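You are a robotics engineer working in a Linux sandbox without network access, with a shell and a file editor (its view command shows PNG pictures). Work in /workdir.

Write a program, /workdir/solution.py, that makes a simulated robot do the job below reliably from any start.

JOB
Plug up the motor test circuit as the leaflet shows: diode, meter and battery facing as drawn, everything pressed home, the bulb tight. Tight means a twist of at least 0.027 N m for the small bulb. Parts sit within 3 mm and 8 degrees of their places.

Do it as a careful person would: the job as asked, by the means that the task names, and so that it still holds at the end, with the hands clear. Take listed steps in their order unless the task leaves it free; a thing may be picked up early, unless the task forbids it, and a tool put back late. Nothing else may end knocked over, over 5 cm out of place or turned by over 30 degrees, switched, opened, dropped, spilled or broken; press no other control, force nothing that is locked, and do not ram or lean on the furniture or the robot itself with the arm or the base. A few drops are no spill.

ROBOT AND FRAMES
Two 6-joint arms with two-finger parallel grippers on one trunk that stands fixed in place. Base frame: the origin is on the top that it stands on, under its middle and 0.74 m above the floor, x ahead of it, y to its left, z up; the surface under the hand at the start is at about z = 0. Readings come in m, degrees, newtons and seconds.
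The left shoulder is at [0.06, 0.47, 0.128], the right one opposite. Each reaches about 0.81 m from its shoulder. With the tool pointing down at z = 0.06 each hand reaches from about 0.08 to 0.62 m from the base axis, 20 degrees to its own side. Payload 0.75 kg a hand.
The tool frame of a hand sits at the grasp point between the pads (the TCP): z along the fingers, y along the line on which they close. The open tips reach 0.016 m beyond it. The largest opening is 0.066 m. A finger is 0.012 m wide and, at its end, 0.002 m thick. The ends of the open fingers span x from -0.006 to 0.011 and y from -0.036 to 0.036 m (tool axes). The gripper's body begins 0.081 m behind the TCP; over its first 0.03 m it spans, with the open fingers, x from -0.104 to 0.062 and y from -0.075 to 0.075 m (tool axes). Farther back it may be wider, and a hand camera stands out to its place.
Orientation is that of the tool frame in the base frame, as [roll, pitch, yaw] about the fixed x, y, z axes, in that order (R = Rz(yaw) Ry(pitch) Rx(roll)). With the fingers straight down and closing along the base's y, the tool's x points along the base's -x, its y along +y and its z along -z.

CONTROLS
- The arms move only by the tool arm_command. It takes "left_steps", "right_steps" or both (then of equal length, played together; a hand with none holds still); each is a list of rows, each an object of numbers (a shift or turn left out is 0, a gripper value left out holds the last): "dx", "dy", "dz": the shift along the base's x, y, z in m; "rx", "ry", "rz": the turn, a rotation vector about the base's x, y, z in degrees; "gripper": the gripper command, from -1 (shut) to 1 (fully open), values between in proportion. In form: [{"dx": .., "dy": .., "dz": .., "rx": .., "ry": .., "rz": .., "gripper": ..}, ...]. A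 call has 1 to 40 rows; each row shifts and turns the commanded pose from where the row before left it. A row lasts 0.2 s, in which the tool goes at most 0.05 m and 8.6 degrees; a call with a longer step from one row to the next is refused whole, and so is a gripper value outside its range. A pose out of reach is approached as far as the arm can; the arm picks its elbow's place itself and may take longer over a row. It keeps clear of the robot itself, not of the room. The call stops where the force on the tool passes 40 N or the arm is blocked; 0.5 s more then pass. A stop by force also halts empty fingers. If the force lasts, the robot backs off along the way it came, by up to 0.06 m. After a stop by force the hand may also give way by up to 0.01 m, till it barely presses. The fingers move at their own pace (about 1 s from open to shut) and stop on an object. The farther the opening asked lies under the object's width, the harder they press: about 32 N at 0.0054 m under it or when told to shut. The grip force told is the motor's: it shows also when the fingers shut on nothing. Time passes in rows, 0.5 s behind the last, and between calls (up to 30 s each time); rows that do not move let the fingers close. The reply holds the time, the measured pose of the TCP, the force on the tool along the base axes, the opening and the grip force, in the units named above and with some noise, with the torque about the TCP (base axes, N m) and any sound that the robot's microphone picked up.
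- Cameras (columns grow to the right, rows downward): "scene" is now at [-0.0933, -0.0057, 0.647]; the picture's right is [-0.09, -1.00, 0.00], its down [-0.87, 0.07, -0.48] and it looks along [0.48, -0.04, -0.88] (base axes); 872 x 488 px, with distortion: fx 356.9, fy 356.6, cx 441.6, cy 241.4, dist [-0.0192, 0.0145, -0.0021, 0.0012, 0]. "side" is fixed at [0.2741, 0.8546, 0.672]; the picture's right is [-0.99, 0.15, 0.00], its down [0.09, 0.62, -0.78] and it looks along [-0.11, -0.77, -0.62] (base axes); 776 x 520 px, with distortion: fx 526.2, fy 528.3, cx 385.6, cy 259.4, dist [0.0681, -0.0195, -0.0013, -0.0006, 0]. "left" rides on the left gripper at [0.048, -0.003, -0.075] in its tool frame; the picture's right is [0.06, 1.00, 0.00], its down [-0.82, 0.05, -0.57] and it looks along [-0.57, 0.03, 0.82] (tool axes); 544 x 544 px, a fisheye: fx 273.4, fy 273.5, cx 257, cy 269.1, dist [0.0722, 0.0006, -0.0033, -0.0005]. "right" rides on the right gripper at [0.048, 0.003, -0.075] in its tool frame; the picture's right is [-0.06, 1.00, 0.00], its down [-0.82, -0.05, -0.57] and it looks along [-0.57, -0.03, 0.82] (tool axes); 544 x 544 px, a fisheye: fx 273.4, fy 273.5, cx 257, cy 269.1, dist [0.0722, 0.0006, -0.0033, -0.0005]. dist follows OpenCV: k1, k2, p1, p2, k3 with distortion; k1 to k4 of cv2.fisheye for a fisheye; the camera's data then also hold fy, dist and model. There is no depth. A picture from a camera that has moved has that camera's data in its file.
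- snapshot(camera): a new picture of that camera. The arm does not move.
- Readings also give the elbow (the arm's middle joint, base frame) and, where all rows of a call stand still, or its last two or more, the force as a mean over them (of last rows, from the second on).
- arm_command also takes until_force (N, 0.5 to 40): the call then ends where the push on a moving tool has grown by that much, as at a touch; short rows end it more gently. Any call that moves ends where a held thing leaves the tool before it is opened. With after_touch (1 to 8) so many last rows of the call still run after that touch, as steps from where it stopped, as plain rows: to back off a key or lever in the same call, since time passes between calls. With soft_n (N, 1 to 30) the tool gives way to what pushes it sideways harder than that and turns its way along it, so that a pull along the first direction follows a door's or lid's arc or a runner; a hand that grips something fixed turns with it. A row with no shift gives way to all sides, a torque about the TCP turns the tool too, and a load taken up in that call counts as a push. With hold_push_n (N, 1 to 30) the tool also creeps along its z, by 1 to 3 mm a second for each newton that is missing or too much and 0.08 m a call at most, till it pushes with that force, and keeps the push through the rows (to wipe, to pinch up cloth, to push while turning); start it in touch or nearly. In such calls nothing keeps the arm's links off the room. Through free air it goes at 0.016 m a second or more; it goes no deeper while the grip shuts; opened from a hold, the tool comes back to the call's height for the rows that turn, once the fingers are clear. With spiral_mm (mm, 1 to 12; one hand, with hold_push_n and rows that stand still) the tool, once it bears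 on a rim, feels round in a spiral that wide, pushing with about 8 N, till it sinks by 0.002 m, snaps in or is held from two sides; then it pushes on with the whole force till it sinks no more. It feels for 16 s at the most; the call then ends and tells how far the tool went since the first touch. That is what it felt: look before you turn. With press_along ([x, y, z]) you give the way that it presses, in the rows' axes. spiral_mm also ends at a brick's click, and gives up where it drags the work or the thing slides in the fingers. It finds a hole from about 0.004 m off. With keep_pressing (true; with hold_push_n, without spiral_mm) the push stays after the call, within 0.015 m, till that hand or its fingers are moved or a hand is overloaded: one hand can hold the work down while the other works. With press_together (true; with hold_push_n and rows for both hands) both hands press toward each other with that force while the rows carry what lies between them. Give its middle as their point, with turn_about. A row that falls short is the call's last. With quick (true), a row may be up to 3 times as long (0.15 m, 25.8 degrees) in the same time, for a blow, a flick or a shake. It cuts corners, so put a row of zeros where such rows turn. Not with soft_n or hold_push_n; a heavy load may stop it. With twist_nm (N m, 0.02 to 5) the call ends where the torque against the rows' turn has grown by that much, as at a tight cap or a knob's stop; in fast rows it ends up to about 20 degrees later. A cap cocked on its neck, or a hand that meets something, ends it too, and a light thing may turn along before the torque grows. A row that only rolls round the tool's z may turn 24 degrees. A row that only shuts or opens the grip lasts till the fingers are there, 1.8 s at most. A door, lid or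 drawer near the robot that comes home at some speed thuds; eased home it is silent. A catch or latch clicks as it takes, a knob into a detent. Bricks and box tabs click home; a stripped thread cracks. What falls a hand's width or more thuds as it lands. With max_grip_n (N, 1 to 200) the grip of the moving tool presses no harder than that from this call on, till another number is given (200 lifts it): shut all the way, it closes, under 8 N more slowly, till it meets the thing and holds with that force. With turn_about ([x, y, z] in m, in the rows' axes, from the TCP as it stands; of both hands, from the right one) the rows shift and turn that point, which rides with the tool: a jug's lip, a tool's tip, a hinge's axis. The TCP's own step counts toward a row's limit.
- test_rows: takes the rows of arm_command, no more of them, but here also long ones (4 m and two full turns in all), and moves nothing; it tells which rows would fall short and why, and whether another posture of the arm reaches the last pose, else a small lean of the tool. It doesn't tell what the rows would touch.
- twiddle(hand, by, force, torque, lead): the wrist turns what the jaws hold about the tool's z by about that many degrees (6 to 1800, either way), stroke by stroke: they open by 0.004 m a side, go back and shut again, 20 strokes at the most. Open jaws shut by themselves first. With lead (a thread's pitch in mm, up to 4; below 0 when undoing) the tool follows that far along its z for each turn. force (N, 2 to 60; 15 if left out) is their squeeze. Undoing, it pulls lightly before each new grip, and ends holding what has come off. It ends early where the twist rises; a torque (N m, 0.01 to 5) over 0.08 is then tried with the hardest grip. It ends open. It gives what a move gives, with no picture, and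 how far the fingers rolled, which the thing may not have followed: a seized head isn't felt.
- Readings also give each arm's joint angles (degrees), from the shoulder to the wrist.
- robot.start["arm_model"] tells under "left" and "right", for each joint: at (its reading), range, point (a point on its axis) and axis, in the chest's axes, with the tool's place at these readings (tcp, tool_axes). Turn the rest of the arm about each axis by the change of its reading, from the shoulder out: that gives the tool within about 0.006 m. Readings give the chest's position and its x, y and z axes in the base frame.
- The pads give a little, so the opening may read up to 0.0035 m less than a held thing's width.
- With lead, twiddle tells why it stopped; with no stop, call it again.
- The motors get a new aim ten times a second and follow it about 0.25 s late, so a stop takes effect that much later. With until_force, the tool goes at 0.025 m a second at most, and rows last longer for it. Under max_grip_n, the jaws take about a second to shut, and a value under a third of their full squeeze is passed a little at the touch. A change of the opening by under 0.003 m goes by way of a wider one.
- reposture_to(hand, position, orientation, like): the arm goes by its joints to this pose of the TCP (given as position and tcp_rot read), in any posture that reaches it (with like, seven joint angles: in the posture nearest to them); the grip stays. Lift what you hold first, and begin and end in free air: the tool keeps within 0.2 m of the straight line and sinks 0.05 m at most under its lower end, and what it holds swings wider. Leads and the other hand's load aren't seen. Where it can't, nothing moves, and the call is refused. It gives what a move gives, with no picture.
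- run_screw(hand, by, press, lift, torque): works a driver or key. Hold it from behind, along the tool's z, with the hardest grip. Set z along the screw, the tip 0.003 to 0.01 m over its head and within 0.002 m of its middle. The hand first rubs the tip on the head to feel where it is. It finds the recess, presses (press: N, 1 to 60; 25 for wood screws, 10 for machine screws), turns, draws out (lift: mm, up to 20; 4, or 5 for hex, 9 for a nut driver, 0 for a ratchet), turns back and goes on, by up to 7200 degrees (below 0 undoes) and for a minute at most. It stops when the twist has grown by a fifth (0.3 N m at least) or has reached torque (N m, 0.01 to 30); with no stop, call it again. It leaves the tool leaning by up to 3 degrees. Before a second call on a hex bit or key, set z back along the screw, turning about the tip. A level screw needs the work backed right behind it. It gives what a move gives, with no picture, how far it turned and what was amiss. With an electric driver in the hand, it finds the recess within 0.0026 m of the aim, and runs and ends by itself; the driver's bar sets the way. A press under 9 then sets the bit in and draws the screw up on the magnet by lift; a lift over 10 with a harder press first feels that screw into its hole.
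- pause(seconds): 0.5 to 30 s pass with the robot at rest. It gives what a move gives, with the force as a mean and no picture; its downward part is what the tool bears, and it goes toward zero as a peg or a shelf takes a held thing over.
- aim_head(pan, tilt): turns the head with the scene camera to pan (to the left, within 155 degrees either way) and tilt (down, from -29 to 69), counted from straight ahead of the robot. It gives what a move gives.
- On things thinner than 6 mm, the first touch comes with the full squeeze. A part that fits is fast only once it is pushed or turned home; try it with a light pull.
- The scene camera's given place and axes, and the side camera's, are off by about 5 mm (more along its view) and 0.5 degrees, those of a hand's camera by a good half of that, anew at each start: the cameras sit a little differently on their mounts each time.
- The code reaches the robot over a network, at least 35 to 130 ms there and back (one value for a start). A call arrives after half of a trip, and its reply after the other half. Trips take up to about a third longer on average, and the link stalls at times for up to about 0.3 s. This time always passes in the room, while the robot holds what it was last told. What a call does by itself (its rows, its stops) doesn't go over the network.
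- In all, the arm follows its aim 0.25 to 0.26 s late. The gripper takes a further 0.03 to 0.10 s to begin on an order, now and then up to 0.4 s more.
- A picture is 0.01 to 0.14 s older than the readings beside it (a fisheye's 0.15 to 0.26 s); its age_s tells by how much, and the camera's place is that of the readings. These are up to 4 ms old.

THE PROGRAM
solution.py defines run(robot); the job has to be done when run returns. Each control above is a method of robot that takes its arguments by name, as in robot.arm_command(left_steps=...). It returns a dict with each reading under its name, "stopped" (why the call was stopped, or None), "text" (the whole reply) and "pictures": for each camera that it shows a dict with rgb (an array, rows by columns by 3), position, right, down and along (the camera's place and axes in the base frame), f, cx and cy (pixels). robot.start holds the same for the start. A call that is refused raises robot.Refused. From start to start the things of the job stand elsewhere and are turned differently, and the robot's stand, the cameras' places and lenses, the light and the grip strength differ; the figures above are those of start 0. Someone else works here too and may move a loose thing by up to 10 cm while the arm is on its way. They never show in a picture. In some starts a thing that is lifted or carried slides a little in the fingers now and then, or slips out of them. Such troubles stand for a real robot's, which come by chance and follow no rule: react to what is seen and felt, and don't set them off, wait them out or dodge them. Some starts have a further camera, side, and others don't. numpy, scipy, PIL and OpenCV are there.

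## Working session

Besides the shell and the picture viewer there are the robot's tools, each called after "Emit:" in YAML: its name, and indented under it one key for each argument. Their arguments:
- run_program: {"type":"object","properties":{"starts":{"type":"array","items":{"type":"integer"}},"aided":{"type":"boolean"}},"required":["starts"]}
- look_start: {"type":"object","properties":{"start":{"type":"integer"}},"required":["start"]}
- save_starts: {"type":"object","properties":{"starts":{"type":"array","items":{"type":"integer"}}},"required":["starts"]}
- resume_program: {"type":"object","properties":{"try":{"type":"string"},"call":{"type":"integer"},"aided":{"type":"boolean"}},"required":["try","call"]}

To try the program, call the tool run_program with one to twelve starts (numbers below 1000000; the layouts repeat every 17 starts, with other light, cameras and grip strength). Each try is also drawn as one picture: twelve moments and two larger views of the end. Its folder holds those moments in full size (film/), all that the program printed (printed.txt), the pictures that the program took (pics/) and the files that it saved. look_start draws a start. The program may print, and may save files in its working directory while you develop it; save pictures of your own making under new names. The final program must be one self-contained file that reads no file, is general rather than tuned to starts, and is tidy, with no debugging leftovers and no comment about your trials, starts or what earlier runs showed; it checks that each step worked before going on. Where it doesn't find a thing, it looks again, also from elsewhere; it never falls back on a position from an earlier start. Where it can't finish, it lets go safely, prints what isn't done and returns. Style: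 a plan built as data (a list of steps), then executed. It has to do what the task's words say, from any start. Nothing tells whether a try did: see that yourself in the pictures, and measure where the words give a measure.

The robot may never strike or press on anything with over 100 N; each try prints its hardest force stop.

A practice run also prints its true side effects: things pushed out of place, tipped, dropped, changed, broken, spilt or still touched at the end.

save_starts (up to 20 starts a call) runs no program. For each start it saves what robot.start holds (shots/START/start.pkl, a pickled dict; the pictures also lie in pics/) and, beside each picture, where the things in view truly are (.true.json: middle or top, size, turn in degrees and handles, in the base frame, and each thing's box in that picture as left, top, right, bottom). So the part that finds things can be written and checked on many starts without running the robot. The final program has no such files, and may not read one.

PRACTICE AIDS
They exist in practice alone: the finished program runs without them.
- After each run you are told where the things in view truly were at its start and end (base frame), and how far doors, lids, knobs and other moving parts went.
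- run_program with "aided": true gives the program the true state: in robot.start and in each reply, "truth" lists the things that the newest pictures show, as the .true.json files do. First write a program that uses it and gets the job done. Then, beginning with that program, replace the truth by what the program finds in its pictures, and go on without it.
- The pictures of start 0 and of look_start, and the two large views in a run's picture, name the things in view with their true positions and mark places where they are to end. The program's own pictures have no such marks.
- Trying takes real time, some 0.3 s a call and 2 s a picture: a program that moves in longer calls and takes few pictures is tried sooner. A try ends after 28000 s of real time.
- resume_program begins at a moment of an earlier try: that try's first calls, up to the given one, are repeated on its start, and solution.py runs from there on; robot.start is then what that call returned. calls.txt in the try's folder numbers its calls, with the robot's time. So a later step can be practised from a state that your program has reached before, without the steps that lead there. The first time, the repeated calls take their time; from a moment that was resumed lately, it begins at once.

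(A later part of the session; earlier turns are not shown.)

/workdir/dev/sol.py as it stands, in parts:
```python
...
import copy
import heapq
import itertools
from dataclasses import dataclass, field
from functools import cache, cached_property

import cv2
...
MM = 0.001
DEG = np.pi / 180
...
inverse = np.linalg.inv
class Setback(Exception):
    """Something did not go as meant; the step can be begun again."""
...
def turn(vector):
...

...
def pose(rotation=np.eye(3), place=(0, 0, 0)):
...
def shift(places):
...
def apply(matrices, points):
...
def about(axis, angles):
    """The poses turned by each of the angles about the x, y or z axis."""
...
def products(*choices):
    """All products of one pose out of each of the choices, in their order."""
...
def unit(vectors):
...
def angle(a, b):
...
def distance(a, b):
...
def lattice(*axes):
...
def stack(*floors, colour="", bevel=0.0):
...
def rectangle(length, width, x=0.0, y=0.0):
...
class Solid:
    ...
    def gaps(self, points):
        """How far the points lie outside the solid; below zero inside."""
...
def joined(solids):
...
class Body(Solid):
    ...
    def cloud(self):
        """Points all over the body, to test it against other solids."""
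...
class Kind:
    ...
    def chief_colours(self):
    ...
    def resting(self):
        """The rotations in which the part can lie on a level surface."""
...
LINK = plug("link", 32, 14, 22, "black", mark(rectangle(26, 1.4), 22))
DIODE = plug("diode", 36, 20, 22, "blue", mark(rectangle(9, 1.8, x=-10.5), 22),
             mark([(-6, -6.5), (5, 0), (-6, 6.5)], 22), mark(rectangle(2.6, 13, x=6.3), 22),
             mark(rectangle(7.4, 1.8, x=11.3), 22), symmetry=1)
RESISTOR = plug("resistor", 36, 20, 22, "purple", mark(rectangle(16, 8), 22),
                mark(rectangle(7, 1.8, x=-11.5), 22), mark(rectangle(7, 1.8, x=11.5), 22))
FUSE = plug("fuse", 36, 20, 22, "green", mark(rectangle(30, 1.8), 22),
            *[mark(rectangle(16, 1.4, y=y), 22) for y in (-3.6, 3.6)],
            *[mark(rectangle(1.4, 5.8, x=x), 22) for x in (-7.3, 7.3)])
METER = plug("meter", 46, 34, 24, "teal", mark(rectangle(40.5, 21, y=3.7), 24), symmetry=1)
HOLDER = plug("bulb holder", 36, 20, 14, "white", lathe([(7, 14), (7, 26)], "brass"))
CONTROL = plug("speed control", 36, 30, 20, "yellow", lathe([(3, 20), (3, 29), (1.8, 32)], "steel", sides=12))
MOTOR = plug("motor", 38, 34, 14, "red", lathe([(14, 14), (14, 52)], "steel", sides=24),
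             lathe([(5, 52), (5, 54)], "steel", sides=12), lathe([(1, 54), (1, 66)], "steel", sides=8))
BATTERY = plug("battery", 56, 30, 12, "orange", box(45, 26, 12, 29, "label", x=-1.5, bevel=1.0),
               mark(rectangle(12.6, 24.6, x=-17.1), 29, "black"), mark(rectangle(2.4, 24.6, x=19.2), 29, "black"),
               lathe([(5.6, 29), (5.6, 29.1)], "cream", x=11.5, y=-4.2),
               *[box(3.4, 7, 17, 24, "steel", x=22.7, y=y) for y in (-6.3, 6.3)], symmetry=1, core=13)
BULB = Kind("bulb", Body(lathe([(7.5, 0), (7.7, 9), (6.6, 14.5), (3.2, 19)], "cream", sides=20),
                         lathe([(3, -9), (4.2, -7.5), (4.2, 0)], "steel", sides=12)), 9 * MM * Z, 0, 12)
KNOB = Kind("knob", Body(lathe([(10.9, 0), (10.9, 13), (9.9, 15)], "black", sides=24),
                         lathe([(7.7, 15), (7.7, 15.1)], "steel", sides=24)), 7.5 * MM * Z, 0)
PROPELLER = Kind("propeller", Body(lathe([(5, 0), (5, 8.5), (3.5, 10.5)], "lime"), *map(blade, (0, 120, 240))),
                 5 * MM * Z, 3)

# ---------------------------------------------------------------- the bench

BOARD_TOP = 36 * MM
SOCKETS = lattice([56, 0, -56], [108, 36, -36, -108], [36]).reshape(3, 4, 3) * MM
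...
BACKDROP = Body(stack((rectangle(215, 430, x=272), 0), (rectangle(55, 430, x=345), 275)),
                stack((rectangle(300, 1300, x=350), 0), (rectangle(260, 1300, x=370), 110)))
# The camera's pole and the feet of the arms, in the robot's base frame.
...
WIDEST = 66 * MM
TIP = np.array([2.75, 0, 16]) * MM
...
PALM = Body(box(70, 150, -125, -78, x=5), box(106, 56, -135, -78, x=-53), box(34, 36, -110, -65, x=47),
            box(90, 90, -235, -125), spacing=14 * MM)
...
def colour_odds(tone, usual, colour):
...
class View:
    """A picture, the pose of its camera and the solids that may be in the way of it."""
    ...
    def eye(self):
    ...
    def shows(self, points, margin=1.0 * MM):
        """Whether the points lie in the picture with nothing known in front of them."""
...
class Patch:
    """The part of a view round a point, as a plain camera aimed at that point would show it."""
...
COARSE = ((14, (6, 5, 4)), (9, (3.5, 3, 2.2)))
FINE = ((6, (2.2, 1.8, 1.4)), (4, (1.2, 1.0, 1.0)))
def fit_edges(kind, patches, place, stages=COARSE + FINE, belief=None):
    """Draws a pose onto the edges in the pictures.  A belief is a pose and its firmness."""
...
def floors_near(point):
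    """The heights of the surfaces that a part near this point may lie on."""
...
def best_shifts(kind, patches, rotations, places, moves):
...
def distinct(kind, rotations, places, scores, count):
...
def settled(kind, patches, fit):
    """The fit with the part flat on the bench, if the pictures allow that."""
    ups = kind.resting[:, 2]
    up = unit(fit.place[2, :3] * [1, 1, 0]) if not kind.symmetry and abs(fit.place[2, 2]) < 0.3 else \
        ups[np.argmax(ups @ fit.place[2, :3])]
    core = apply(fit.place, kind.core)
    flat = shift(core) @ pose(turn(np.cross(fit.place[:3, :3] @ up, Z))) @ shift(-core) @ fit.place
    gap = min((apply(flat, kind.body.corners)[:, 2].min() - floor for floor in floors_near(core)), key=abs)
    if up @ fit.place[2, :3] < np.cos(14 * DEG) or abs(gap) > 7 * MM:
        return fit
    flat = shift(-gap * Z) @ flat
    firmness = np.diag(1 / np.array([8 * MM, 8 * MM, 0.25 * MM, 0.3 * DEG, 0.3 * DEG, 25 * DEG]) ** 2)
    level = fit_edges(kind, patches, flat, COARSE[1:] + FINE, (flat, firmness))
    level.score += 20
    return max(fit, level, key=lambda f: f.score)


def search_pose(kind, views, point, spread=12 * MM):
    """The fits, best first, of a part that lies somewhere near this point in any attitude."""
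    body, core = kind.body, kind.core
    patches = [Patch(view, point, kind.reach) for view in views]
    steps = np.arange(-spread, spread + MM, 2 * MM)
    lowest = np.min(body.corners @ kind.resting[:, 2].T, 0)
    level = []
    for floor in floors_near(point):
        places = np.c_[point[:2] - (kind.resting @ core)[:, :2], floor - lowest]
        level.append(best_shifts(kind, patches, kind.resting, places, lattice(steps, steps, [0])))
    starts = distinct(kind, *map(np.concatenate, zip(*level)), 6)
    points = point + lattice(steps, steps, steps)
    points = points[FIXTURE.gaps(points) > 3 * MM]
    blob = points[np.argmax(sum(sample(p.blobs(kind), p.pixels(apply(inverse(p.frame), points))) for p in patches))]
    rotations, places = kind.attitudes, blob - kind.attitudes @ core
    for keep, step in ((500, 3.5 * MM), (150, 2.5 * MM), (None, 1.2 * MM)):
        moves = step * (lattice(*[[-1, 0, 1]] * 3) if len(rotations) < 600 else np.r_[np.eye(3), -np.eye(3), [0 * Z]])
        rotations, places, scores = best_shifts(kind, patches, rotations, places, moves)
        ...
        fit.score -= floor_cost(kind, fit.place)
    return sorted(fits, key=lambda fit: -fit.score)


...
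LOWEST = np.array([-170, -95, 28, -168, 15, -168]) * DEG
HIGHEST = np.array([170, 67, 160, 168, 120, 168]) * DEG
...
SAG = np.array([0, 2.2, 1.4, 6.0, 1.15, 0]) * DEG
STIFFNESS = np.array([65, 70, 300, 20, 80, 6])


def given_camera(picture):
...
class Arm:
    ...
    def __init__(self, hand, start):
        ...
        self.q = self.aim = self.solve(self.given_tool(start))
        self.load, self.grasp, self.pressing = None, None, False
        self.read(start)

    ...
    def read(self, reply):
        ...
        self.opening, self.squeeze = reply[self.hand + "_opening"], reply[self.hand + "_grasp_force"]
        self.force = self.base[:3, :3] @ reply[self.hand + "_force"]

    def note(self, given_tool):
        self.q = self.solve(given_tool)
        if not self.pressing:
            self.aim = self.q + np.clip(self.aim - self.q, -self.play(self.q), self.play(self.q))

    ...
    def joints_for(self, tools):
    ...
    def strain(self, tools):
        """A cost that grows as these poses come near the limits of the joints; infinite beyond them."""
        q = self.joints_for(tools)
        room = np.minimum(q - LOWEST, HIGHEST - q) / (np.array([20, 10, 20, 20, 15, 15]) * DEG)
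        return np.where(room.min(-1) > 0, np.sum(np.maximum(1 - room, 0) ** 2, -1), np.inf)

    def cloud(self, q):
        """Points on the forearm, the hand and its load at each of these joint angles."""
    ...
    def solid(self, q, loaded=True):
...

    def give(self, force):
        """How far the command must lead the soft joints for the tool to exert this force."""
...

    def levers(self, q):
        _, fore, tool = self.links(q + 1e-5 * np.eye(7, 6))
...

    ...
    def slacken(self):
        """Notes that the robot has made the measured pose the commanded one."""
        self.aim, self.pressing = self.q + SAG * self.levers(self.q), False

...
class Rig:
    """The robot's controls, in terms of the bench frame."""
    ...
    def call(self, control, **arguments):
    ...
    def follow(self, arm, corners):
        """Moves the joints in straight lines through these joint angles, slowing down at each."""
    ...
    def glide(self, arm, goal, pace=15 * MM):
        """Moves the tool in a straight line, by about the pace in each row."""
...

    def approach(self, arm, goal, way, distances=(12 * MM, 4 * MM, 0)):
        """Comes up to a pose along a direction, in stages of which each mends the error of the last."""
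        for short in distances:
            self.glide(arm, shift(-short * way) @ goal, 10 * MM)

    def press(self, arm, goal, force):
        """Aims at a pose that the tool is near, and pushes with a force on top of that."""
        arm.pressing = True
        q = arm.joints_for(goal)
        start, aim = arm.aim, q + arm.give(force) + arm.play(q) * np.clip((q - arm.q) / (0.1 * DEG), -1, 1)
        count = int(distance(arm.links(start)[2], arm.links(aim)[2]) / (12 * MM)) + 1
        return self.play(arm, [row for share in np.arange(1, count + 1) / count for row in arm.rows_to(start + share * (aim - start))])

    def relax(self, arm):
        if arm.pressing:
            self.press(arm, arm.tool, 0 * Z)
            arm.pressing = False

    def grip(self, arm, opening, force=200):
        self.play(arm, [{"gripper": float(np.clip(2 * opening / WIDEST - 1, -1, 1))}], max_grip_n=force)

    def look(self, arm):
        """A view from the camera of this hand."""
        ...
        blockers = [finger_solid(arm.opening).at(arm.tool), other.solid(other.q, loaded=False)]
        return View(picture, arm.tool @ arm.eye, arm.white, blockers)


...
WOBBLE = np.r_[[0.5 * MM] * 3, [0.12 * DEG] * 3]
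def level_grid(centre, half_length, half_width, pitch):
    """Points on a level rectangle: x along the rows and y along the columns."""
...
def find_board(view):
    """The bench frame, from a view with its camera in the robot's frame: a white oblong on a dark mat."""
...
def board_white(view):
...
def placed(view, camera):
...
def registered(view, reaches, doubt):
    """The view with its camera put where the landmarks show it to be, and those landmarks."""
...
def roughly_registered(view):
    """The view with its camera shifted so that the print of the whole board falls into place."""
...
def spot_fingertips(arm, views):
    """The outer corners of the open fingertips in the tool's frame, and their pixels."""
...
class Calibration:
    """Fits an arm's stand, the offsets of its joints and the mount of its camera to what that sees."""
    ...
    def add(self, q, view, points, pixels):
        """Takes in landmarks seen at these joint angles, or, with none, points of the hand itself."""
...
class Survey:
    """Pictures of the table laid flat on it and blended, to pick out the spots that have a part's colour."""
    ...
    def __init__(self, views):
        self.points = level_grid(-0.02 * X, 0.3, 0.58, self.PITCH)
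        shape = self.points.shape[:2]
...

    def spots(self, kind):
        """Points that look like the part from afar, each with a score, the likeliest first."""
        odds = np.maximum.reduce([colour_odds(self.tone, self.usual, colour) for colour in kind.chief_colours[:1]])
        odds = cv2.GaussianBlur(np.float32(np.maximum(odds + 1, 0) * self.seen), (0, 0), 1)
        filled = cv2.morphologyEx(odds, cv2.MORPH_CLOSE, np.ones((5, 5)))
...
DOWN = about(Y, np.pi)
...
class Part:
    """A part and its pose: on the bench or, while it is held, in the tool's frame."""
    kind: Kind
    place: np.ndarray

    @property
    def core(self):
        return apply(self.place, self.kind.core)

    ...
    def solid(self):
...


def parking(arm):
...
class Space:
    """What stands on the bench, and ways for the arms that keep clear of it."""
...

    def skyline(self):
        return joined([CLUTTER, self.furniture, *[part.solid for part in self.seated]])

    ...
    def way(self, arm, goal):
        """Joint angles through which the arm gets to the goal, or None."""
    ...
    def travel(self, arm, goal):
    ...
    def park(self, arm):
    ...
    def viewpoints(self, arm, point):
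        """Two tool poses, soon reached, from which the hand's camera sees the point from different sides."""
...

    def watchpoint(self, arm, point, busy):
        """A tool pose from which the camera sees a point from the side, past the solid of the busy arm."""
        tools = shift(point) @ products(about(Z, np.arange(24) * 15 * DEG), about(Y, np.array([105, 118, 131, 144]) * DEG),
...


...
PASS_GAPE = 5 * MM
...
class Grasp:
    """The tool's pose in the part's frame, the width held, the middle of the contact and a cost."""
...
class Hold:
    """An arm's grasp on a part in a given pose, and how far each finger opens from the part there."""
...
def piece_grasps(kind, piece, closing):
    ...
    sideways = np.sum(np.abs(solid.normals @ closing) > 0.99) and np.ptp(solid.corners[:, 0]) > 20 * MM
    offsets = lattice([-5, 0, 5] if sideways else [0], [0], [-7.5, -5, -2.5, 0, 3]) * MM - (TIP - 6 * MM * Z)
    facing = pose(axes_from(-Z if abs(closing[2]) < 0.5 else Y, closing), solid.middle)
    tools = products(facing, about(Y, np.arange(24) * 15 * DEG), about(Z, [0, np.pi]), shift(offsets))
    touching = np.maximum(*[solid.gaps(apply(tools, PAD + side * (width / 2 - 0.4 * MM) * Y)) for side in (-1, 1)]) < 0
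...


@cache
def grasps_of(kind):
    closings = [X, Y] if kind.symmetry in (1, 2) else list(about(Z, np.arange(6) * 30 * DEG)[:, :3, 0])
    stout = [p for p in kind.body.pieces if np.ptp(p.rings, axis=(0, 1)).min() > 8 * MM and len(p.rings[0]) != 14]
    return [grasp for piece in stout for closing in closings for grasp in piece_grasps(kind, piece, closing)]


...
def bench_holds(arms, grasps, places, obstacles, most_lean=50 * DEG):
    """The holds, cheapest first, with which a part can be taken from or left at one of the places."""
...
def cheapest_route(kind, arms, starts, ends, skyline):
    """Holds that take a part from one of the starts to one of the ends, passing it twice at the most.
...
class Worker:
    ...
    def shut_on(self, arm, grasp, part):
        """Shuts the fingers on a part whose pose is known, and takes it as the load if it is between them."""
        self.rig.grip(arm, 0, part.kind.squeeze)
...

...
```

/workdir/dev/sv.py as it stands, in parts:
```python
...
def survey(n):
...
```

```bash
cd /workdir/dev; cp -r src src_old1; python3 - <<'E'
import re
def sub(f,a,b,n=1):
    s=open(f).read();assert a in s,(f,a);open(f,'w').write(s.replace(a,b,n))
def cut(f,a,b):
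    s=open(f).read();i=s.index(a);j=s.index(b,i) if b else len(s);open(f,'w').write(s[:i]+s[j:])
f='src/10_head.py'
sub(f,'import heapq\nimport itertools\nfrom dataclasses import dataclass, field\n','import itertools\nfrom contextlib import contextmanager\nfrom dataclasses import dataclass, field\n')
f='src/30_parts.py'
sub(f,'stack((rectangle(300, 1300, x=350), 0), (rectangle(260, 1300, x=370), 110))','stack((rectangle(270, 1300, x=365), 0), (rectangle(240, 1300, x=380), 110))')
f='src/50_arm.py'
sub(f,'STIFFNESS = np.array([65, 70, 300, 20, 80, 6])\n','')
sub(f,'self.load, self.grasp, self.pressing = None, None, False','self.load, self.grasp = None, None')
sub(f,'''        if not self.pressing:
            self.aim = self.q + np.clip''','''        self.aim = self.q + np.clip''')
sub(f,"        self.force = self.base[:3, :3] @ reply[self.hand + \"_force\"]\n","")
sub(f,'''        """A cost that grows as these poses come near the limits of the joints; infinite beyond them."""
        q = self.joints_for(tools)
        room = np.minimum(q - LOWEST, HIGHEST - q) / (np.array([20, 10, 20, 20, 15, 15]) * DEG)
''','''        """A cost that grows as these poses near the joints' limits or the shoulder; infinite beyond."""
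        q = self.joints_for(tools)
        palm = apply(tools, PALM.cloud[::4]) - apply(self.base, self.shoulder)
        spare = np.linalg.norm(np.maximum(palm, [-1, -1, 0.037]) - 0.037 * Z, axis=-1).min(-1, keepdims=True)
        room = np.minimum(q - LOWEST, HIGHEST - q) / (np.array([20, 10, 20, 20, 15, 15]) * DEG)
        room = np.concatenate([room, (spare - 0.1) / 0.04, (spare - 0.1) / 0.04], -1)
''')
cut(f,'    def give(self, force)','    def levers')
sub(f,'self.aim, self.pressing = self.q + SAG * self.levers(self.q), False','self.aim = self.q + SAG * self.levers(self.q)')
cut(f,'    def approach(self','    def grip(')
sub(f,'    def grip(','''    def approach(self, arm, goal, way, distances=(12 * MM, 4 * MM, 0)):
        """Comes up to a pose along a direction, in stages of which each mends the error of the last."""
        for short in distances:
            self.glide(arm, shift(-short * way) @ goal, 10 * MM)
        for _ in range(3):
            if distance(arm.tool, shift(-distances[-1] * way) @ goal) > 1.1 * MM:
                self.glide(arm, shift(-distances[-1] * way) @ goal)

    def bear_down(self, arm, push, **options):
        """Lowers the tool until it pushes with this force; tells whether something snapped in."""
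        rows = {arm.hand + "_steps": [{"dx": 0}]}
        reply = self.call("arm_command", **rows, hold_push_n=push, press_along=[0, 0, -1], **options)
        arm.slacken()
        return "snap" in reply.get("heard", "")

    def grip(''')
f='src/60_space.py'
cut(f,'\n    def watchpoint',None)
sub(f,'''    kind: Kind
    place: np.ndarray
''','''    kind: Kind
    place: np.ndarray
    views: list = field(default_factory=list)
    sureness: float = 0.0
''')
sub(f,'''    """A part and its pose: on the bench or, while it is held, in the tool's frame."""
''','''    """A part and its pose: on the bench or, while it is held, in the tool's frame.

    With it go the views that it was measured in and the log odds that it does not face the other way.
    """
''')
open(f,'a').write('''
    def free_spot(self, arm):
        """A tool pose over a piece of the table on which nothing lies."""
        spots = lattice(np.arange(-0.24, 0.13, 0.02), np.arange(-0.46, 0.47, 0.02), [4 * MM])
        around = lattice(*[np.arange(-45, 46, 9) * MM] * 2, [0])
        obstacles = self.obstacles()
        spots = np.array([spot for spot in spots if obstacles.gaps(spot + around).min() > MM])
        tools = products(shift(spots + 0.085 * Z), about(Z, np.arange(4) * np.pi / 2), DOWN)
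        costs = arm.strain(tools) + arm.strain(shift(-0.06 * Z) @ tools) + 0.2 * np.abs(arm.joints_for(tools) - arm.q).max(1)
        return tools[costs.argmin()]


''')
f='src/40_vision.py'
sub(f,'''def search_pose(kind, views, point, spread=12 * MM):
    """The fits, best first, of a part that lies somewhere near this point in any attitude."""
    body, core = kind.body, kind.core
    patches = [Patch(view, point, kind.reach) for view in views]
    steps = np.arange(-spread, spread + MM, 2 * MM)
    lowest = np.min(body.corners @ kind.resting[:, 2].T, 0)
    level = []
    for floor in floors_near(point):
        places = np.c_[point[:2] - (kind.resting @ core)[:, :2], floor - lowest]
        level.append(best_shifts(kind, patches, kind.resting, places, lattice(steps, steps, [0])))
    starts = distinct(kind, *map(np.concatenate, zip(*level)), 6)
''','''def resting_poses(kind, patches, point, steps):
    """For each way in which the part can lie flat near the point: its rotation, best place and score."""
    lowest = np.min(kind.body.corners @ kind.resting[:, 2].T, 0)
    found = []
    for floor in floors_near(point):
        places = np.c_[point[:2] - (kind.resting @ kind.core)[:, :2], floor - lowest]
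        found.append(best_shifts(kind, patches, kind.resting, places, lattice(steps, steps, [0])))
    return [np.concatenate(column) for column in zip(*found)]


def search_pose(kind, views, point):
    """The best fit of a part that lies somewhere near this point in any attitude."""
    core = kind.core
    patches = [Patch(view, point, kind.reach) for view in views]
    steps = np.arange(-12, 13, 2) * MM
    starts = distinct(kind, *resting_poses(kind, patches, point, steps), 6)
''')
sub(f,'''    return sorted(fits, key=lambda fit: -fit.score)
''','''    return max(fits, key=lambda fit: fit.score)


def firmness(frame, shifts, turns):
    """The firmness of a belief with these spreads, in mm and degrees, along the axes of a frame."""
    axes = np.kron(np.eye(2), frame[:3, :3])
    return axes @ np.diag(1 / np.r_[np.multiply(shifts, MM), np.multiply(turns, DEG)] ** 2) @ axes.T


def refit(kind, views, place, firm):
    """The fit of a part that is believed, so firmly, to be in this pose."""
    patches = [Patch(view, apply(place, kind.core), kind.reach) for view in views]
    return fit_edges(kind, patches, place, belief=(place, firm))


def search_grip(kind, view, tool, place):
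    """The best fit of a held part that may have slid and turned between the fingers since it had this pose."""
    patches = [Patch(view, apply(place, kind.core), kind.reach + 8 * MM)]
    pivot = tool @ shift(TIP - 6 * MM * Z)
    poses = pivot @ about(Y, np.arange(-60, 61, 6) * DEG) @ inverse(pivot) @ place
    steps = np.arange(-12, 13, 2) * MM
    found = best_shifts(kind, patches, poses[:, :3, :3], poses[:, :3, 3], lattice(steps, [0], steps) @ tool[:3, :3].T)
    firm = firmness(tool, (3, 1, 3), (2, 8, 2))
    fits = [fit_edges(kind, patches, start, belief=(start, firm)) for start in [place, *distinct(kind, *found, 2)]]
    return max(fits, key=lambda fit: fit.score + 10 * (fit is fits[0]))
''')
sub(f,'''    firmness = np.diag(1 / np.array([8 * MM, 8 * MM, 0.25 * MM, 0.3 * DEG, 0.3 * DEG, 25 * DEG]) ** 2)
    level = fit_edges(kind, patches, flat, COARSE[1:] + FINE, (flat, firmness))
''','''    level = fit_edges(kind, patches, flat, COARSE[1:] + FINE, (flat, firmness(np.eye(4), (8, 8, 0.25), (0.3, 0.3, 25))))
''')
f='src/58_survey.py'
sub(f,'''        self.points = level_grid''','''        self.views = views
        self.points = level_grid''')
sub(f,'''        odds = np.maximum.reduce([colour_odds(self.tone, self.usual, colour) for colour in kind.chief_colours[:1]])
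''','''        odds = colour_odds(self.tone, self.usual, kind.colour)
''')
s=open(f).read().rstrip()+'''

    def likeness(self, kind, point):
        """How well the two best views of a point agree with the part lying there."""
        views = [view for view in self.views if view.shows(level_grid(point, 0.015, 0.015, 0.015)[::2, ::2].reshape(-1, 3)).all()]
        views.sort(key=lambda view: np.linalg.norm(view.eye - point) / view.focus[0] / unit(view.eye - point)[2] ** 0.5)
        patches = [Patch(view, point, kind.reach) for view in views[:2]]
        return resting_poses(kind, patches, point, np.arange(-12, 13, 3) * MM)[2].max() if patches else 0.0

    def leads(self, kind, taken):
        """The points outside the taken solid at which the part may lie, and a score for each."""
        points, scores = self.spots(kind)
        free = np.minimum(taken.gaps(points), taken.gaps(points * [1, 1, 0] + 4 * MM * Z)) > 4 * MM
        free &= scores > 0.15 * scores[free].max(initial=0)
        return [(point, self.likeness(kind, point) + 25 * score) for point, score in zip(points[free][:20], scores[free])]


'''
open(f,'w').write(s)
E
cat > src/75_scout.py <<'E'
# ---------------------------------------------------------------- looking about

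# For the left hand: the tool's place in mm, and its turns about x, y and z in degrees.
BOARD_VIEWS = [(20, 80, 160, 0, 0, 0), (-20, 70, 130, 0, 0, -80), (0, 50, 130, 0, 0, -150),
               (-30, 40, 150, -50, 0, -90), (-20, 110, 140, 10, -25, -30), (30, 110, 140, 0, 25, 0)]
TABLE_VIEWS = [(80, 250, 170, 0, 0, 0), (80, 400, 170, 0, 0, 0), (-80, 360, 170, 0, 0, 0),
               (-100, 180, 170, 0, 0, 0), (-150, 110, 170, 0, 15, -60)]
HEAD_AIMS = [(0, 62), (20, 55), (-20, 55), (0, 45)]


def believable(fit):
    return fit.score > 40 and fit.share > 0.4


def squared_up(kind, place):
    """The same pose, but for a round part with its x axis level."""
    return place if kind.symmetry else place @ about(Z, np.arctan2(-place[2, 0], place[2, 1]))


class Scout:
    """Calibrates the arms on the board, finds the loose parts and measures how they lie."""

    def __init__(self, rig):
        self.rig, self.survey = rig, None
        self.duds = []
        for arm in rig.arms:
            rig.follow(arm, [arm.joints_for(parking(arm))])
        benches = (find_board(self.head_view(*aim)) for aim in HEAD_AIMS)
        bench = next((bench for bench in benches if bench is not None), None)
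        if bench is None:
            raise Setback("the board is not to be seen")
        self.stand = inverse(bench)
        self.space = Space(rig, self.stand)
        calibrations = [Calibration(arm, self.stand) for arm in rig.arms]
        self.survey = Survey([view for c in calibrations for view in self.calibrate(c)] + [self.overview()])

    def head_view(self, pan, tilt):
        """A view from the head, with the camera's pose in the robot's base frame."""
        self.rig.call("aim_head", pan=pan, tilt=tilt)
        picture = self.rig.robot.snapshot(camera="scene")["pictures"]["scene"]
        return View(picture, given_camera(picture), [200] * 3, slack=8 * MM)

    def overview(self):
        view = self.head_view(*HEAD_AIMS[0])
        view.camera, view.blockers = self.stand @ view.camera, [arm.solid(arm.q) for arm in self.rig.arms]
        view.white = np.float32(np.median(board_white(view), 0))
        return view

    def tour(self, arm, stops, offset=0 * Z):
        """Gives a view from each of the stops that the arm can get to."""
        for x, y, z, roll, pitch, yaw in stops:
            tool = shift(np.array([x, -arm.side * y, z]) * MM + offset) @ about(X, -arm.side * roll * DEG) \
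                @ about(Y, pitch * DEG) @ about(Z, -arm.side * yaw * DEG) @ DOWN
            if np.isfinite(arm.strain(tool)) and self.space.way(arm, tool):
                self.space.travel(arm, tool)
                yield self.rig.look(arm, slack=2 * MM)

    def calibrate(self, calibration):
        """Calibrates an arm on the board's sockets; gives the views that it took of the board and the table."""
        arm, views = calibration.arm, []
        for view in self.tour(arm, BOARD_VIEWS):
            view, points, pixels = registered(roughly_registered(view), (8 * MM, 4 * MM, 1.5 * MM), 30 * WOBBLE)
            if len(points) >= 6:
                calibration.add(arm.q, view, points, pixels)
                views.append(view)
        if len(views) < 3:
            raise Setback(f"the {arm.hand} camera does not make out the board")
        arm.white = np.median(np.vstack([board_white(view) for view in views]), 0)
        for view in views:
            view.white = np.float32(arm.white)
        calibration.add(None, placed(views[0], arm.eye), *spot_fingertips(arm, views))
        for view in self.tour(arm, TABLE_VIEWS):
            view, points, pixels = registered(view, (5 * MM, 1.5 * MM), 6 * WOBBLE)
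            if len(points) >= 4:
                calibration.add(arm.q, view, points, pixels)
            views.append(view)
        self.space.park(arm)
        return views

    def look_round(self, offset):
        """Surveys the whole table anew, from stops that are shifted by the offset."""
        views = []
        for arm in self.rig.arms:
            self.rig.grip(arm, WIDEST)
            views += self.tour(arm, BOARD_VIEWS[:1] + TABLE_VIEWS, offset)
            self.space.park(arm)
        self.survey = Survey(views + [self.overview()])

    def close_views(self, point):
        """Two close views of a point, by the arm that is best placed for it."""
        (cost, tools), arm = min(((self.space.viewpoints(arm, point), arm) for arm in self.rig.arms), key=lambda o: o[0][0])
        if not np.isfinite(cost):
            raise Setback("no camera can be brought near")
        self.rig.grip(arm, WIDEST)
        views = []
        for tool in tools:
            self.space.travel(arm, tool)
            views.append(self.rig.look(arm))
        return views

    def inspect(self, kind, point, views):
        """Notes the part of this kind, or of its colour, that the views show near the point."""
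        fit, kind = max(((search_pose(k, views, point), k) for k in KINDS if k.colour == kind.colour), key=lambda o: o[0].score)
        part = Part(kind, squared_up(kind, fit.place), views)
        if believable(fit) and self.space.taken().gaps(part.core) > 0:
            self.space.loose.append(part)
        else:
            self.duds.append(point)

    def follow_leads(self, kind, count, survey, most):
        """Inspects the likeliest spots of a survey until so many loose parts of the kind are known."""
        leads = survey.leads(kind, self.space.taken()) if len(self.space.lying(kind)) < count else []
        leads.sort(key=lambda lead: 30 * sum(np.linalg.norm(lead[0] - dud) < 15 * MM for dud in self.duds) - lead[1])
        for point, _ in leads[:count + most]:
            if len(self.space.lying(kind)) < count and self.space.taken().gaps(point) > 4 * MM:
                try:
                    self.inspect(kind, point, self.close_views(point))
                except Setback:
                    self.duds.append(point)

    def find(self, kind, last_seen):
        """Makes sure that a loose part of the kind is known: looks where it was last seen, then all round."""
        if not self.space.lying(kind) and last_seen is not None:
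            point = last_seen * [1, 1, 0] + (max(floors_near(last_seen)) + 12 * MM) * Z
            views = self.close_views(point)
            self.inspect(kind, point, views)
            self.follow_leads(kind, 1, Survey(views), 0)
        for offset in (0 * Z, [-0.04, 0.03, -0.02], [0.02, -0.05, 0.02]):
            if not self.space.lying(kind):
                self.look_round(np.array(offset))
                self.follow_leads(kind, 1, self.survey, 3)
        if not self.space.lying(kind):
            raise Setback(f"no {kind.name} is to be found")


E
cat > src/80_job.py <<'E'
# ---------------------------------------------------------------- handling

HALF_TURN = about(Z, np.pi)


def differ(a, b, most_shift, most_turn):
    return distance(a, b) > most_shift or angle(a, b) > most_turn


class Worker:
    """Picks up parts, passes them from hand to hand and sets them in their places."""

    def __init__(self, rig, scout):
        self.rig, self.scout, self.space = rig, scout, scout.space
        self.last_seen = None

    @property
    def holder(self):
        return next((arm for arm in self.rig.arms if arm.load), None)

    def carry_out(self, step):
        self.last_seen = None
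        for _ in range(ATTEMPTS):
            try:
                ends = step.holds(self.rig.arms, grasps_of(step.kind), self.space)
                self.deliver(step, ends, None if self.holder else self.fetch(step, ends))
                return
            except Setback as setback:
                print(f"{step.kind.name}: {setback}")
                self.take_stock()
        raise Setback(f"the {step.kind.name} could not be set in its place")

    def take_stock(self):
        """Notes a part that has slipped out of the fingers."""
        arm = self.holder
        if arm and arm.opening < 0.5 * arm.grasp.width:
            self.last_seen, arm.load = arm.tool[:3, 3], None

    @contextmanager
    def reaching(self, arm):
        """Takes the hand back to where it is now if anything goes wrong, with open fingers unless it has a load."""
        tool, opening = arm.tool, arm.opening
        try:
            yield
        except Setback:
            if not arm.load:
                self.rig.grip(arm, max(opening, arm.opening))
            self.rig.glide(arm, tool)
            raise

    # ------------------------------------------------------------ taking

    def fetch(self, step, ends):
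        """Picks up a part for the step; gives the rest of its route."""
        self.scout.find(step.kind, self.last_seen)
        for part in sorted(self.space.lying(step.kind), key=lambda p: abs(p.core[1] - step.seats[0, 1, 3])):
            starts = bench_holds(self.rig.arms, grasps_of(part.kind), [part.place], self.space.obstacles([part]))
            _, route = cheapest_route(part.kind, self.rig.arms, starts, ends, self.space.skyline())
            if route:
                self.pick(part, route[0])
                return route[1:]
        raise Setback("no way to take it")

    def pick(self, part, hold):
        arm, rig = hold.arm, self.rig
        self.space.travel(arm, hold.tool @ shift(-45 * MM * Z))
        rig.grip(arm, hold.opening)
        self.space.loose.remove(part)
        self.last_seen = part.core
        view = rig.look(arm, slack=0.2 * MM)
        firm = firmness(np.eye(4), (3, 3, 0.7), (1, 1, 3))
        fit = refit(part.kind, [view], part.place, firm)
        if not believable(fit) or differ(fit.place, part.place, 4 * MM, 8 * DEG):
            raise Setback("it is not where it was")
        for earlier in part.views:
            earlier.slack = 1.2 * MM
        part.place = hold.place = refit(part.kind, [*part.views, view], part.place, firm).place
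        with self.reaching(arm):
            rig.approach(arm, hold.tool, hold.tool[:3, 2])
            self.shut_on(arm, hold.grasp, part)
        rig.glide(arm, shift(45 * MM * Z) @ arm.tool, 10 * MM)

    def shut_on(self, arm, grasp, part):
        """Shuts the fingers on a part whose pose is known, and takes it as the load if it is between them."""
        self.rig.grip(arm, 0, part.kind.squeeze)
        if not grasp.width - 4.5 * MM < arm.opening < grasp.width + 2.5 * MM:
            raise Setback("the fingers missed it")
        place = inverse(arm.tool) @ part.place
        across = place[:3, :3] @ grasp.tool[:3, 1]
        contact = apply(place, grasp.contact)
        place = shift(contact * [1, 0, 1]) @ pose(turn(np.cross(across, Y))) @ shift(-contact) @ place
        arm.load, arm.grasp = Part(part.kind, place, sureness=part.sureness), grasp

    def check_load(self, arm, view):
        """Measures how the part lies in the hand and which way it faces; lays it down if it is not made out."""
        load, tool = arm.load, view.camera @ inverse(arm.eye)
        fit = search_grip(load.kind, view, tool, tool @ load.place)
        if load.kind.symmetry == 1:
            other = refit(load.kind, [view], fit.place @ HALF_TURN, firmness(tool, (3, 1, 3), (2, 8, 2)))
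            load.sureness += fit.score - other.score
            if load.sureness < 0:
                fit, load.sureness = other, -load.sureness
        if not believable(fit) or abs(arm.opening - arm.grasp.width) > 4.5 * MM:
            self.lay_down(arm)
            raise Setback("it is not in the hand as it was")
        load.place = inverse(tool) @ fit.place

    def lay_down(self, arm):
        """Lays what the hand holds on a free spot of the table."""
        self.take_stock()
        if arm.load:
            self.space.travel(arm, self.space.free_spot(arm))
            self.rig.bear_down(arm, 2)
            self.last_seen = arm.tool[:3, 3]
            self.let_go(arm, arm.opening + 12 * MM)

    def let_go(self, arm, opening):
        arm.load = None
        self.rig.grip(arm, opening)
        self.rig.glide(arm, arm.tool @ shift(-55 * MM * Z))

    # ------------------------------------------------------------ carrying

    def deliver(self, step, ends, route):
        """Takes the held part along its route and sets it in place; plans anew whenever it has slid."""
        for _ in range(12):
            arm = self.holder
            view = self.rig.look(arm, slack=0.15 * MM)
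            if view.eye[2] < 0.25:
                view, _, _ = registered(view, (3 * MM, 1.5 * MM), 2 * WOBBLE)
            self.check_load(arm, view)
            if not route or differ(inverse(arm.load.place), arm.grasp.tool, 3 * MM, 6 * DEG):
                route = self.route_onward(arm, step, ends)
            lift = step.stroke + 22 * MM if len(route) == 1 else 0
            tool = shift(lift * Z) @ route[0].place @ inverse(arm.load.place)
            if differ(arm.tool, tool, 20 * MM, 8 * DEG):
                self.space.travel(arm, tool)
            elif len(route) > 1:
                self.pass_over(arm, route.pop(0), view)
            else:
                return self.insert(step, route[0], view)
        raise Setback("it does not stay put in the fingers")

    def route_onward(self, arm, step, ends):
        """The cheapest route for the part as it now lies in the hand; lays it down if there is none."""
        tool = inverse(arm.load.place)
        arm.grasp = Grasp(tool, arm.grasp.width, apply(tool @ inverse(arm.grasp.tool), arm.grasp.contact))
        start = Hold(arm, arm.grasp, arm.tool @ arm.load.place)
        direct = step.holds([arm], [arm.grasp], self.space)
        for hold in direct:
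            hold.cost += 0.1 * np.abs(arm.joints_for(hold.tool) - arm.q).max()
        _, route = cheapest_route(step.kind, self.rig.arms, [start], direct + ends, self.space.skyline())
        if not route:
            self.lay_down(arm)
            raise Setback("no way to its place from this grasp")
        return route[1:]

    def pass_over(self, giver, hold, own):
        """Hands the part over, with the view of it that the giver has just taken."""
        taker, rig, load = hold.arm, self.rig, giver.load
        self.space.travel(taker, giver.tool @ load.place @ hold.grasp.tool @ shift(-55 * MM * Z))
        rig.grip(taker, hold.opening)
        own.slack = 2 * MM
        place = own.camera @ inverse(giver.eye) @ load.place
        with self.reaching(taker):
            for stages in ((25 * MM,), (10 * MM, 3 * MM, 0)):
                fit = refit(load.kind, [own, rig.look(taker, slack=0.2 * MM)], place, firmness(place, [2.5] * 3, [1] * 3))
                if not believable(fit):
                    raise Setback(f"the {taker.hand} camera does not see it")
                goal = fit.place @ hold.grasp.tool
                rig.approach(taker, goal, goal[:3, 2], stages)
            self.shut_on(taker, hold.grasp, Part(load.kind, fit.place, sureness=load.sureness))
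        self.let_go(giver, giver.grasp.width + 2 * PASS_GAPE)

    # ------------------------------------------------------------ setting in place

    def insert(self, step, hold, view):
        arm, rig, kind = hold.arm, self.rig, step.kind
        bias = arm.tool @ arm.eye @ inverse(view.camera)
        home = bias @ hold.place @ inverse(arm.load.place)
        with self.reaching(arm):
            rig.approach(arm, shift((step.stroke + 2 * MM) * Z) @ home, -Z)
            snapped = rig.bear_down(arm, step.push, spiral_mm=3)
            if not snapped and not step.twist and arm.tool[2, 3] - home[2, 3] < step.stroke - 2 * MM:
                snapped = rig.bear_down(arm, 1.4 * step.push, spiral_mm=1)
            if not snapped and arm.tool[2, 3] - home[2, 3] > step.stroke - 2 * MM:
                raise Setback("it did not go in")
        if step.twist:
            self.screw_in(arm, step)
        self.last_seen = hold.place[:3, 3]
        self.let_go(arm, hold.opening)
        view, _, _ = registered(rig.look(arm, slack=0.3 * MM), (3 * MM, 1.5 * MM), 2 * WOBBLE)
        fit = refit(kind, [view], hold.place, firmness(hold.place, (1, 1, 3), (3, 3, 3)))
        if not believable(fit) or differ(fit.place, hold.place, 3 * MM, 6 * DEG):
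            raise Setback("it does not sit in its place")
        self.space.seated.append(Part(kind, hold.place))

    def screw_in(self, arm, step):
        for _ in range(3):
            reply = self.rig.call("twiddle", hand=arm.hand, by=1080, force=step.kind.squeeze, torque=step.twist, lead=1.8)
            arm.slacken()
            if reply["stopped"]:
                break


E
cat > src/90_plan.py <<'E'
# ---------------------------------------------------------------- the plan

ATTEMPTS = 7


@dataclass
class Step:
    """Sets a part over a socket; rows run from far to near and columns from left to right.

    The part ends at the level above the board, facing as given, a stroke below its first touch.
    It is pushed home with a force in newtons and, given a twist in newton metres, screwed tight.
    """
    kind: Kind
    row: int
    column: int
    facing: float = -90 * DEG
    level: float = 0.0
    stroke: float = 13.8 * MM
    push: float = 22
    twist: float = 0.0

    @property
    def seats(self):
        """All the poses in which the part is in its place."""
        count = 12 if self.level else self.kind.symmetry
        return shift(SOCKETS[self.row, self.column] + self.level * Z) @ about(Z, self.facing + np.arange(count) * 2 * np.pi / count)

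    def holds(self, arms, grasps, space):
        lean = 5 * DEG if self.twist else 20 * DEG if self.level else 50 * DEG
        return bench_holds(arms, grasps, self.seats, space.obstacles(), lean)


PLAN = [
    Step(LINK, 0, 3),
    Step(LINK, 1, 0),
    Step(LINK, 1, 3),
    Step(LINK, 2, 2),
    Step(DIODE, 0, 2, facing=90 * DEG),
    Step(RESISTOR, 1, 2),
    Step(METER, 0, 0),
    Step(HOLDER, 1, 1),
    Step(BULB, 1, 1, level=27 * MM, stroke=8 * MM, push=5, twist=0.04),
    Step(CONTROL, 2, 3),
    Step(FUSE, 2, 1),
    Step(KNOB, 2, 3, level=22 * MM, stroke=10 * MM),
    Step(MOTOR, 0, 1),
    Step(PROPELLER, 0, 1, level=59 * MM, stroke=7 * MM, push=15),
    Step(BATTERY, 2, 0),
]


def run(robot):
    rig, worker, to_do = Rig(robot), None, list(PLAN)
    try:
        scout = Scout(rig)
        worker = Worker(rig, scout)
        for kind in KINDS:
            scout.follow_leads(kind, sum(step.kind is kind for step in PLAN), scout.survey, 2)
        while to_do:
            worker.carry_out(to_do[0])
            to_do.pop(0)
    except Setback as setback:
        print(f"Giving up: {setback}. Not done: {', '.join(step.kind.name for step in to_do)}.")
    try:
        for arm in rig.arms if worker else ():
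            worker.lay_down(arm)
            worker.space.park(arm)
    except Setback as setback:
        print(f"The hands could not be taken clear: {setback}.")
E
python3 - <<'E'
def sub(f,a,b,n=1):
    s=open(f).read();assert a in s,(f,a);open(f,'w').write(s.replace(a,b,n))
f='/workdir/dev/src/50_arm.py'
sub(f,'def look(self, arm):','def look(self, arm, slack=0.7 * MM):')
sub(f,'arm.white, blockers)','arm.white, blockers, slack)')
f='/workdir/dev/src/60_space.py'
sub(f,'''    def skyline(self):''','''    def taken(self):
        """The room that is known to be taken up by something other than the bench."""
        return joined([self.furniture, *[part.solid for part in self.loose + self.seated]])

    def lying(self, kind):
        return [part for part in self.loose if part.kind is kind]

    def skyline(self):''')
f='/workdir/dev/src/30_parts.py'
sub(f,'''
# ---------------------------------------------------------------- the bench''','''# From the easiest to tell apart to the hardest.
KINDS = [METER, CONTROL, RESISTOR, BATTERY, MOTOR, PROPELLER, FUSE, DIODE, HOLDER, BULB, LINK, KNOB]

# ---------------------------------------------------------------- the bench''')
f='/workdir/dev/src/70_grasp.py'
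sub(f,'''    offsets = lattice([-5, 0, 5] if sideways else [0], [0], [-7.5, -5, -2.5, 0, 3]) * MM - (TIP - 6 * MM * Z)
''','''    offsets = lattice([-5, 0, 5] if sideways else [0], [0], [-7.5, -5, -2.5, 0, 3]) * MM - (TIP - 6 * MM * Z)
    offsets[:, 0] *= kind.symmetry > 0
''')
sub(f,'''@cache
def grasps_of(kind):
''','''def hub_grasps():
    """The grasps of the propeller: from above, on what its hub stands out over the blades."""
    tools = products(shift(6.5 * MM * Z), about(Z, np.arange(30, 360, 60) * DEG), DOWN, shift(-TIP * [0.5, 0, 1]))
    return [Grasp(tool, 10 * MM, 7.5 * MM * Z) for tool in tools]


@cache
def grasps_of(kind):
    if kind is PROPELLER:
        return hub_grasps()
''')
sub(f,'''    stout = [p for p in kind.body.pieces if np.ptp(p.rings, axis=(0, 1)).min() > 8 * MM and len(p.rings[0]) != 14]
''','''    stout = [piece for piece in kind.body.pieces if np.ptp(piece.rings, axis=(0, 1)).min() > 9 * MM]
''')
E
python3 build.py && python3 -c "
import sys;sys.path.insert(0,'.')
import sol
for k in sol.KINDS:print(k.name,len(sol.grasps_of(k)))"
```

```text
meter 1440
speed control 1440
resistor 1440
battery 1650
motor 2220
propeller 6
fuse 1440
diode 1440
bulb holder 1497
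bulb 1060
link 1440
knob 3960
```

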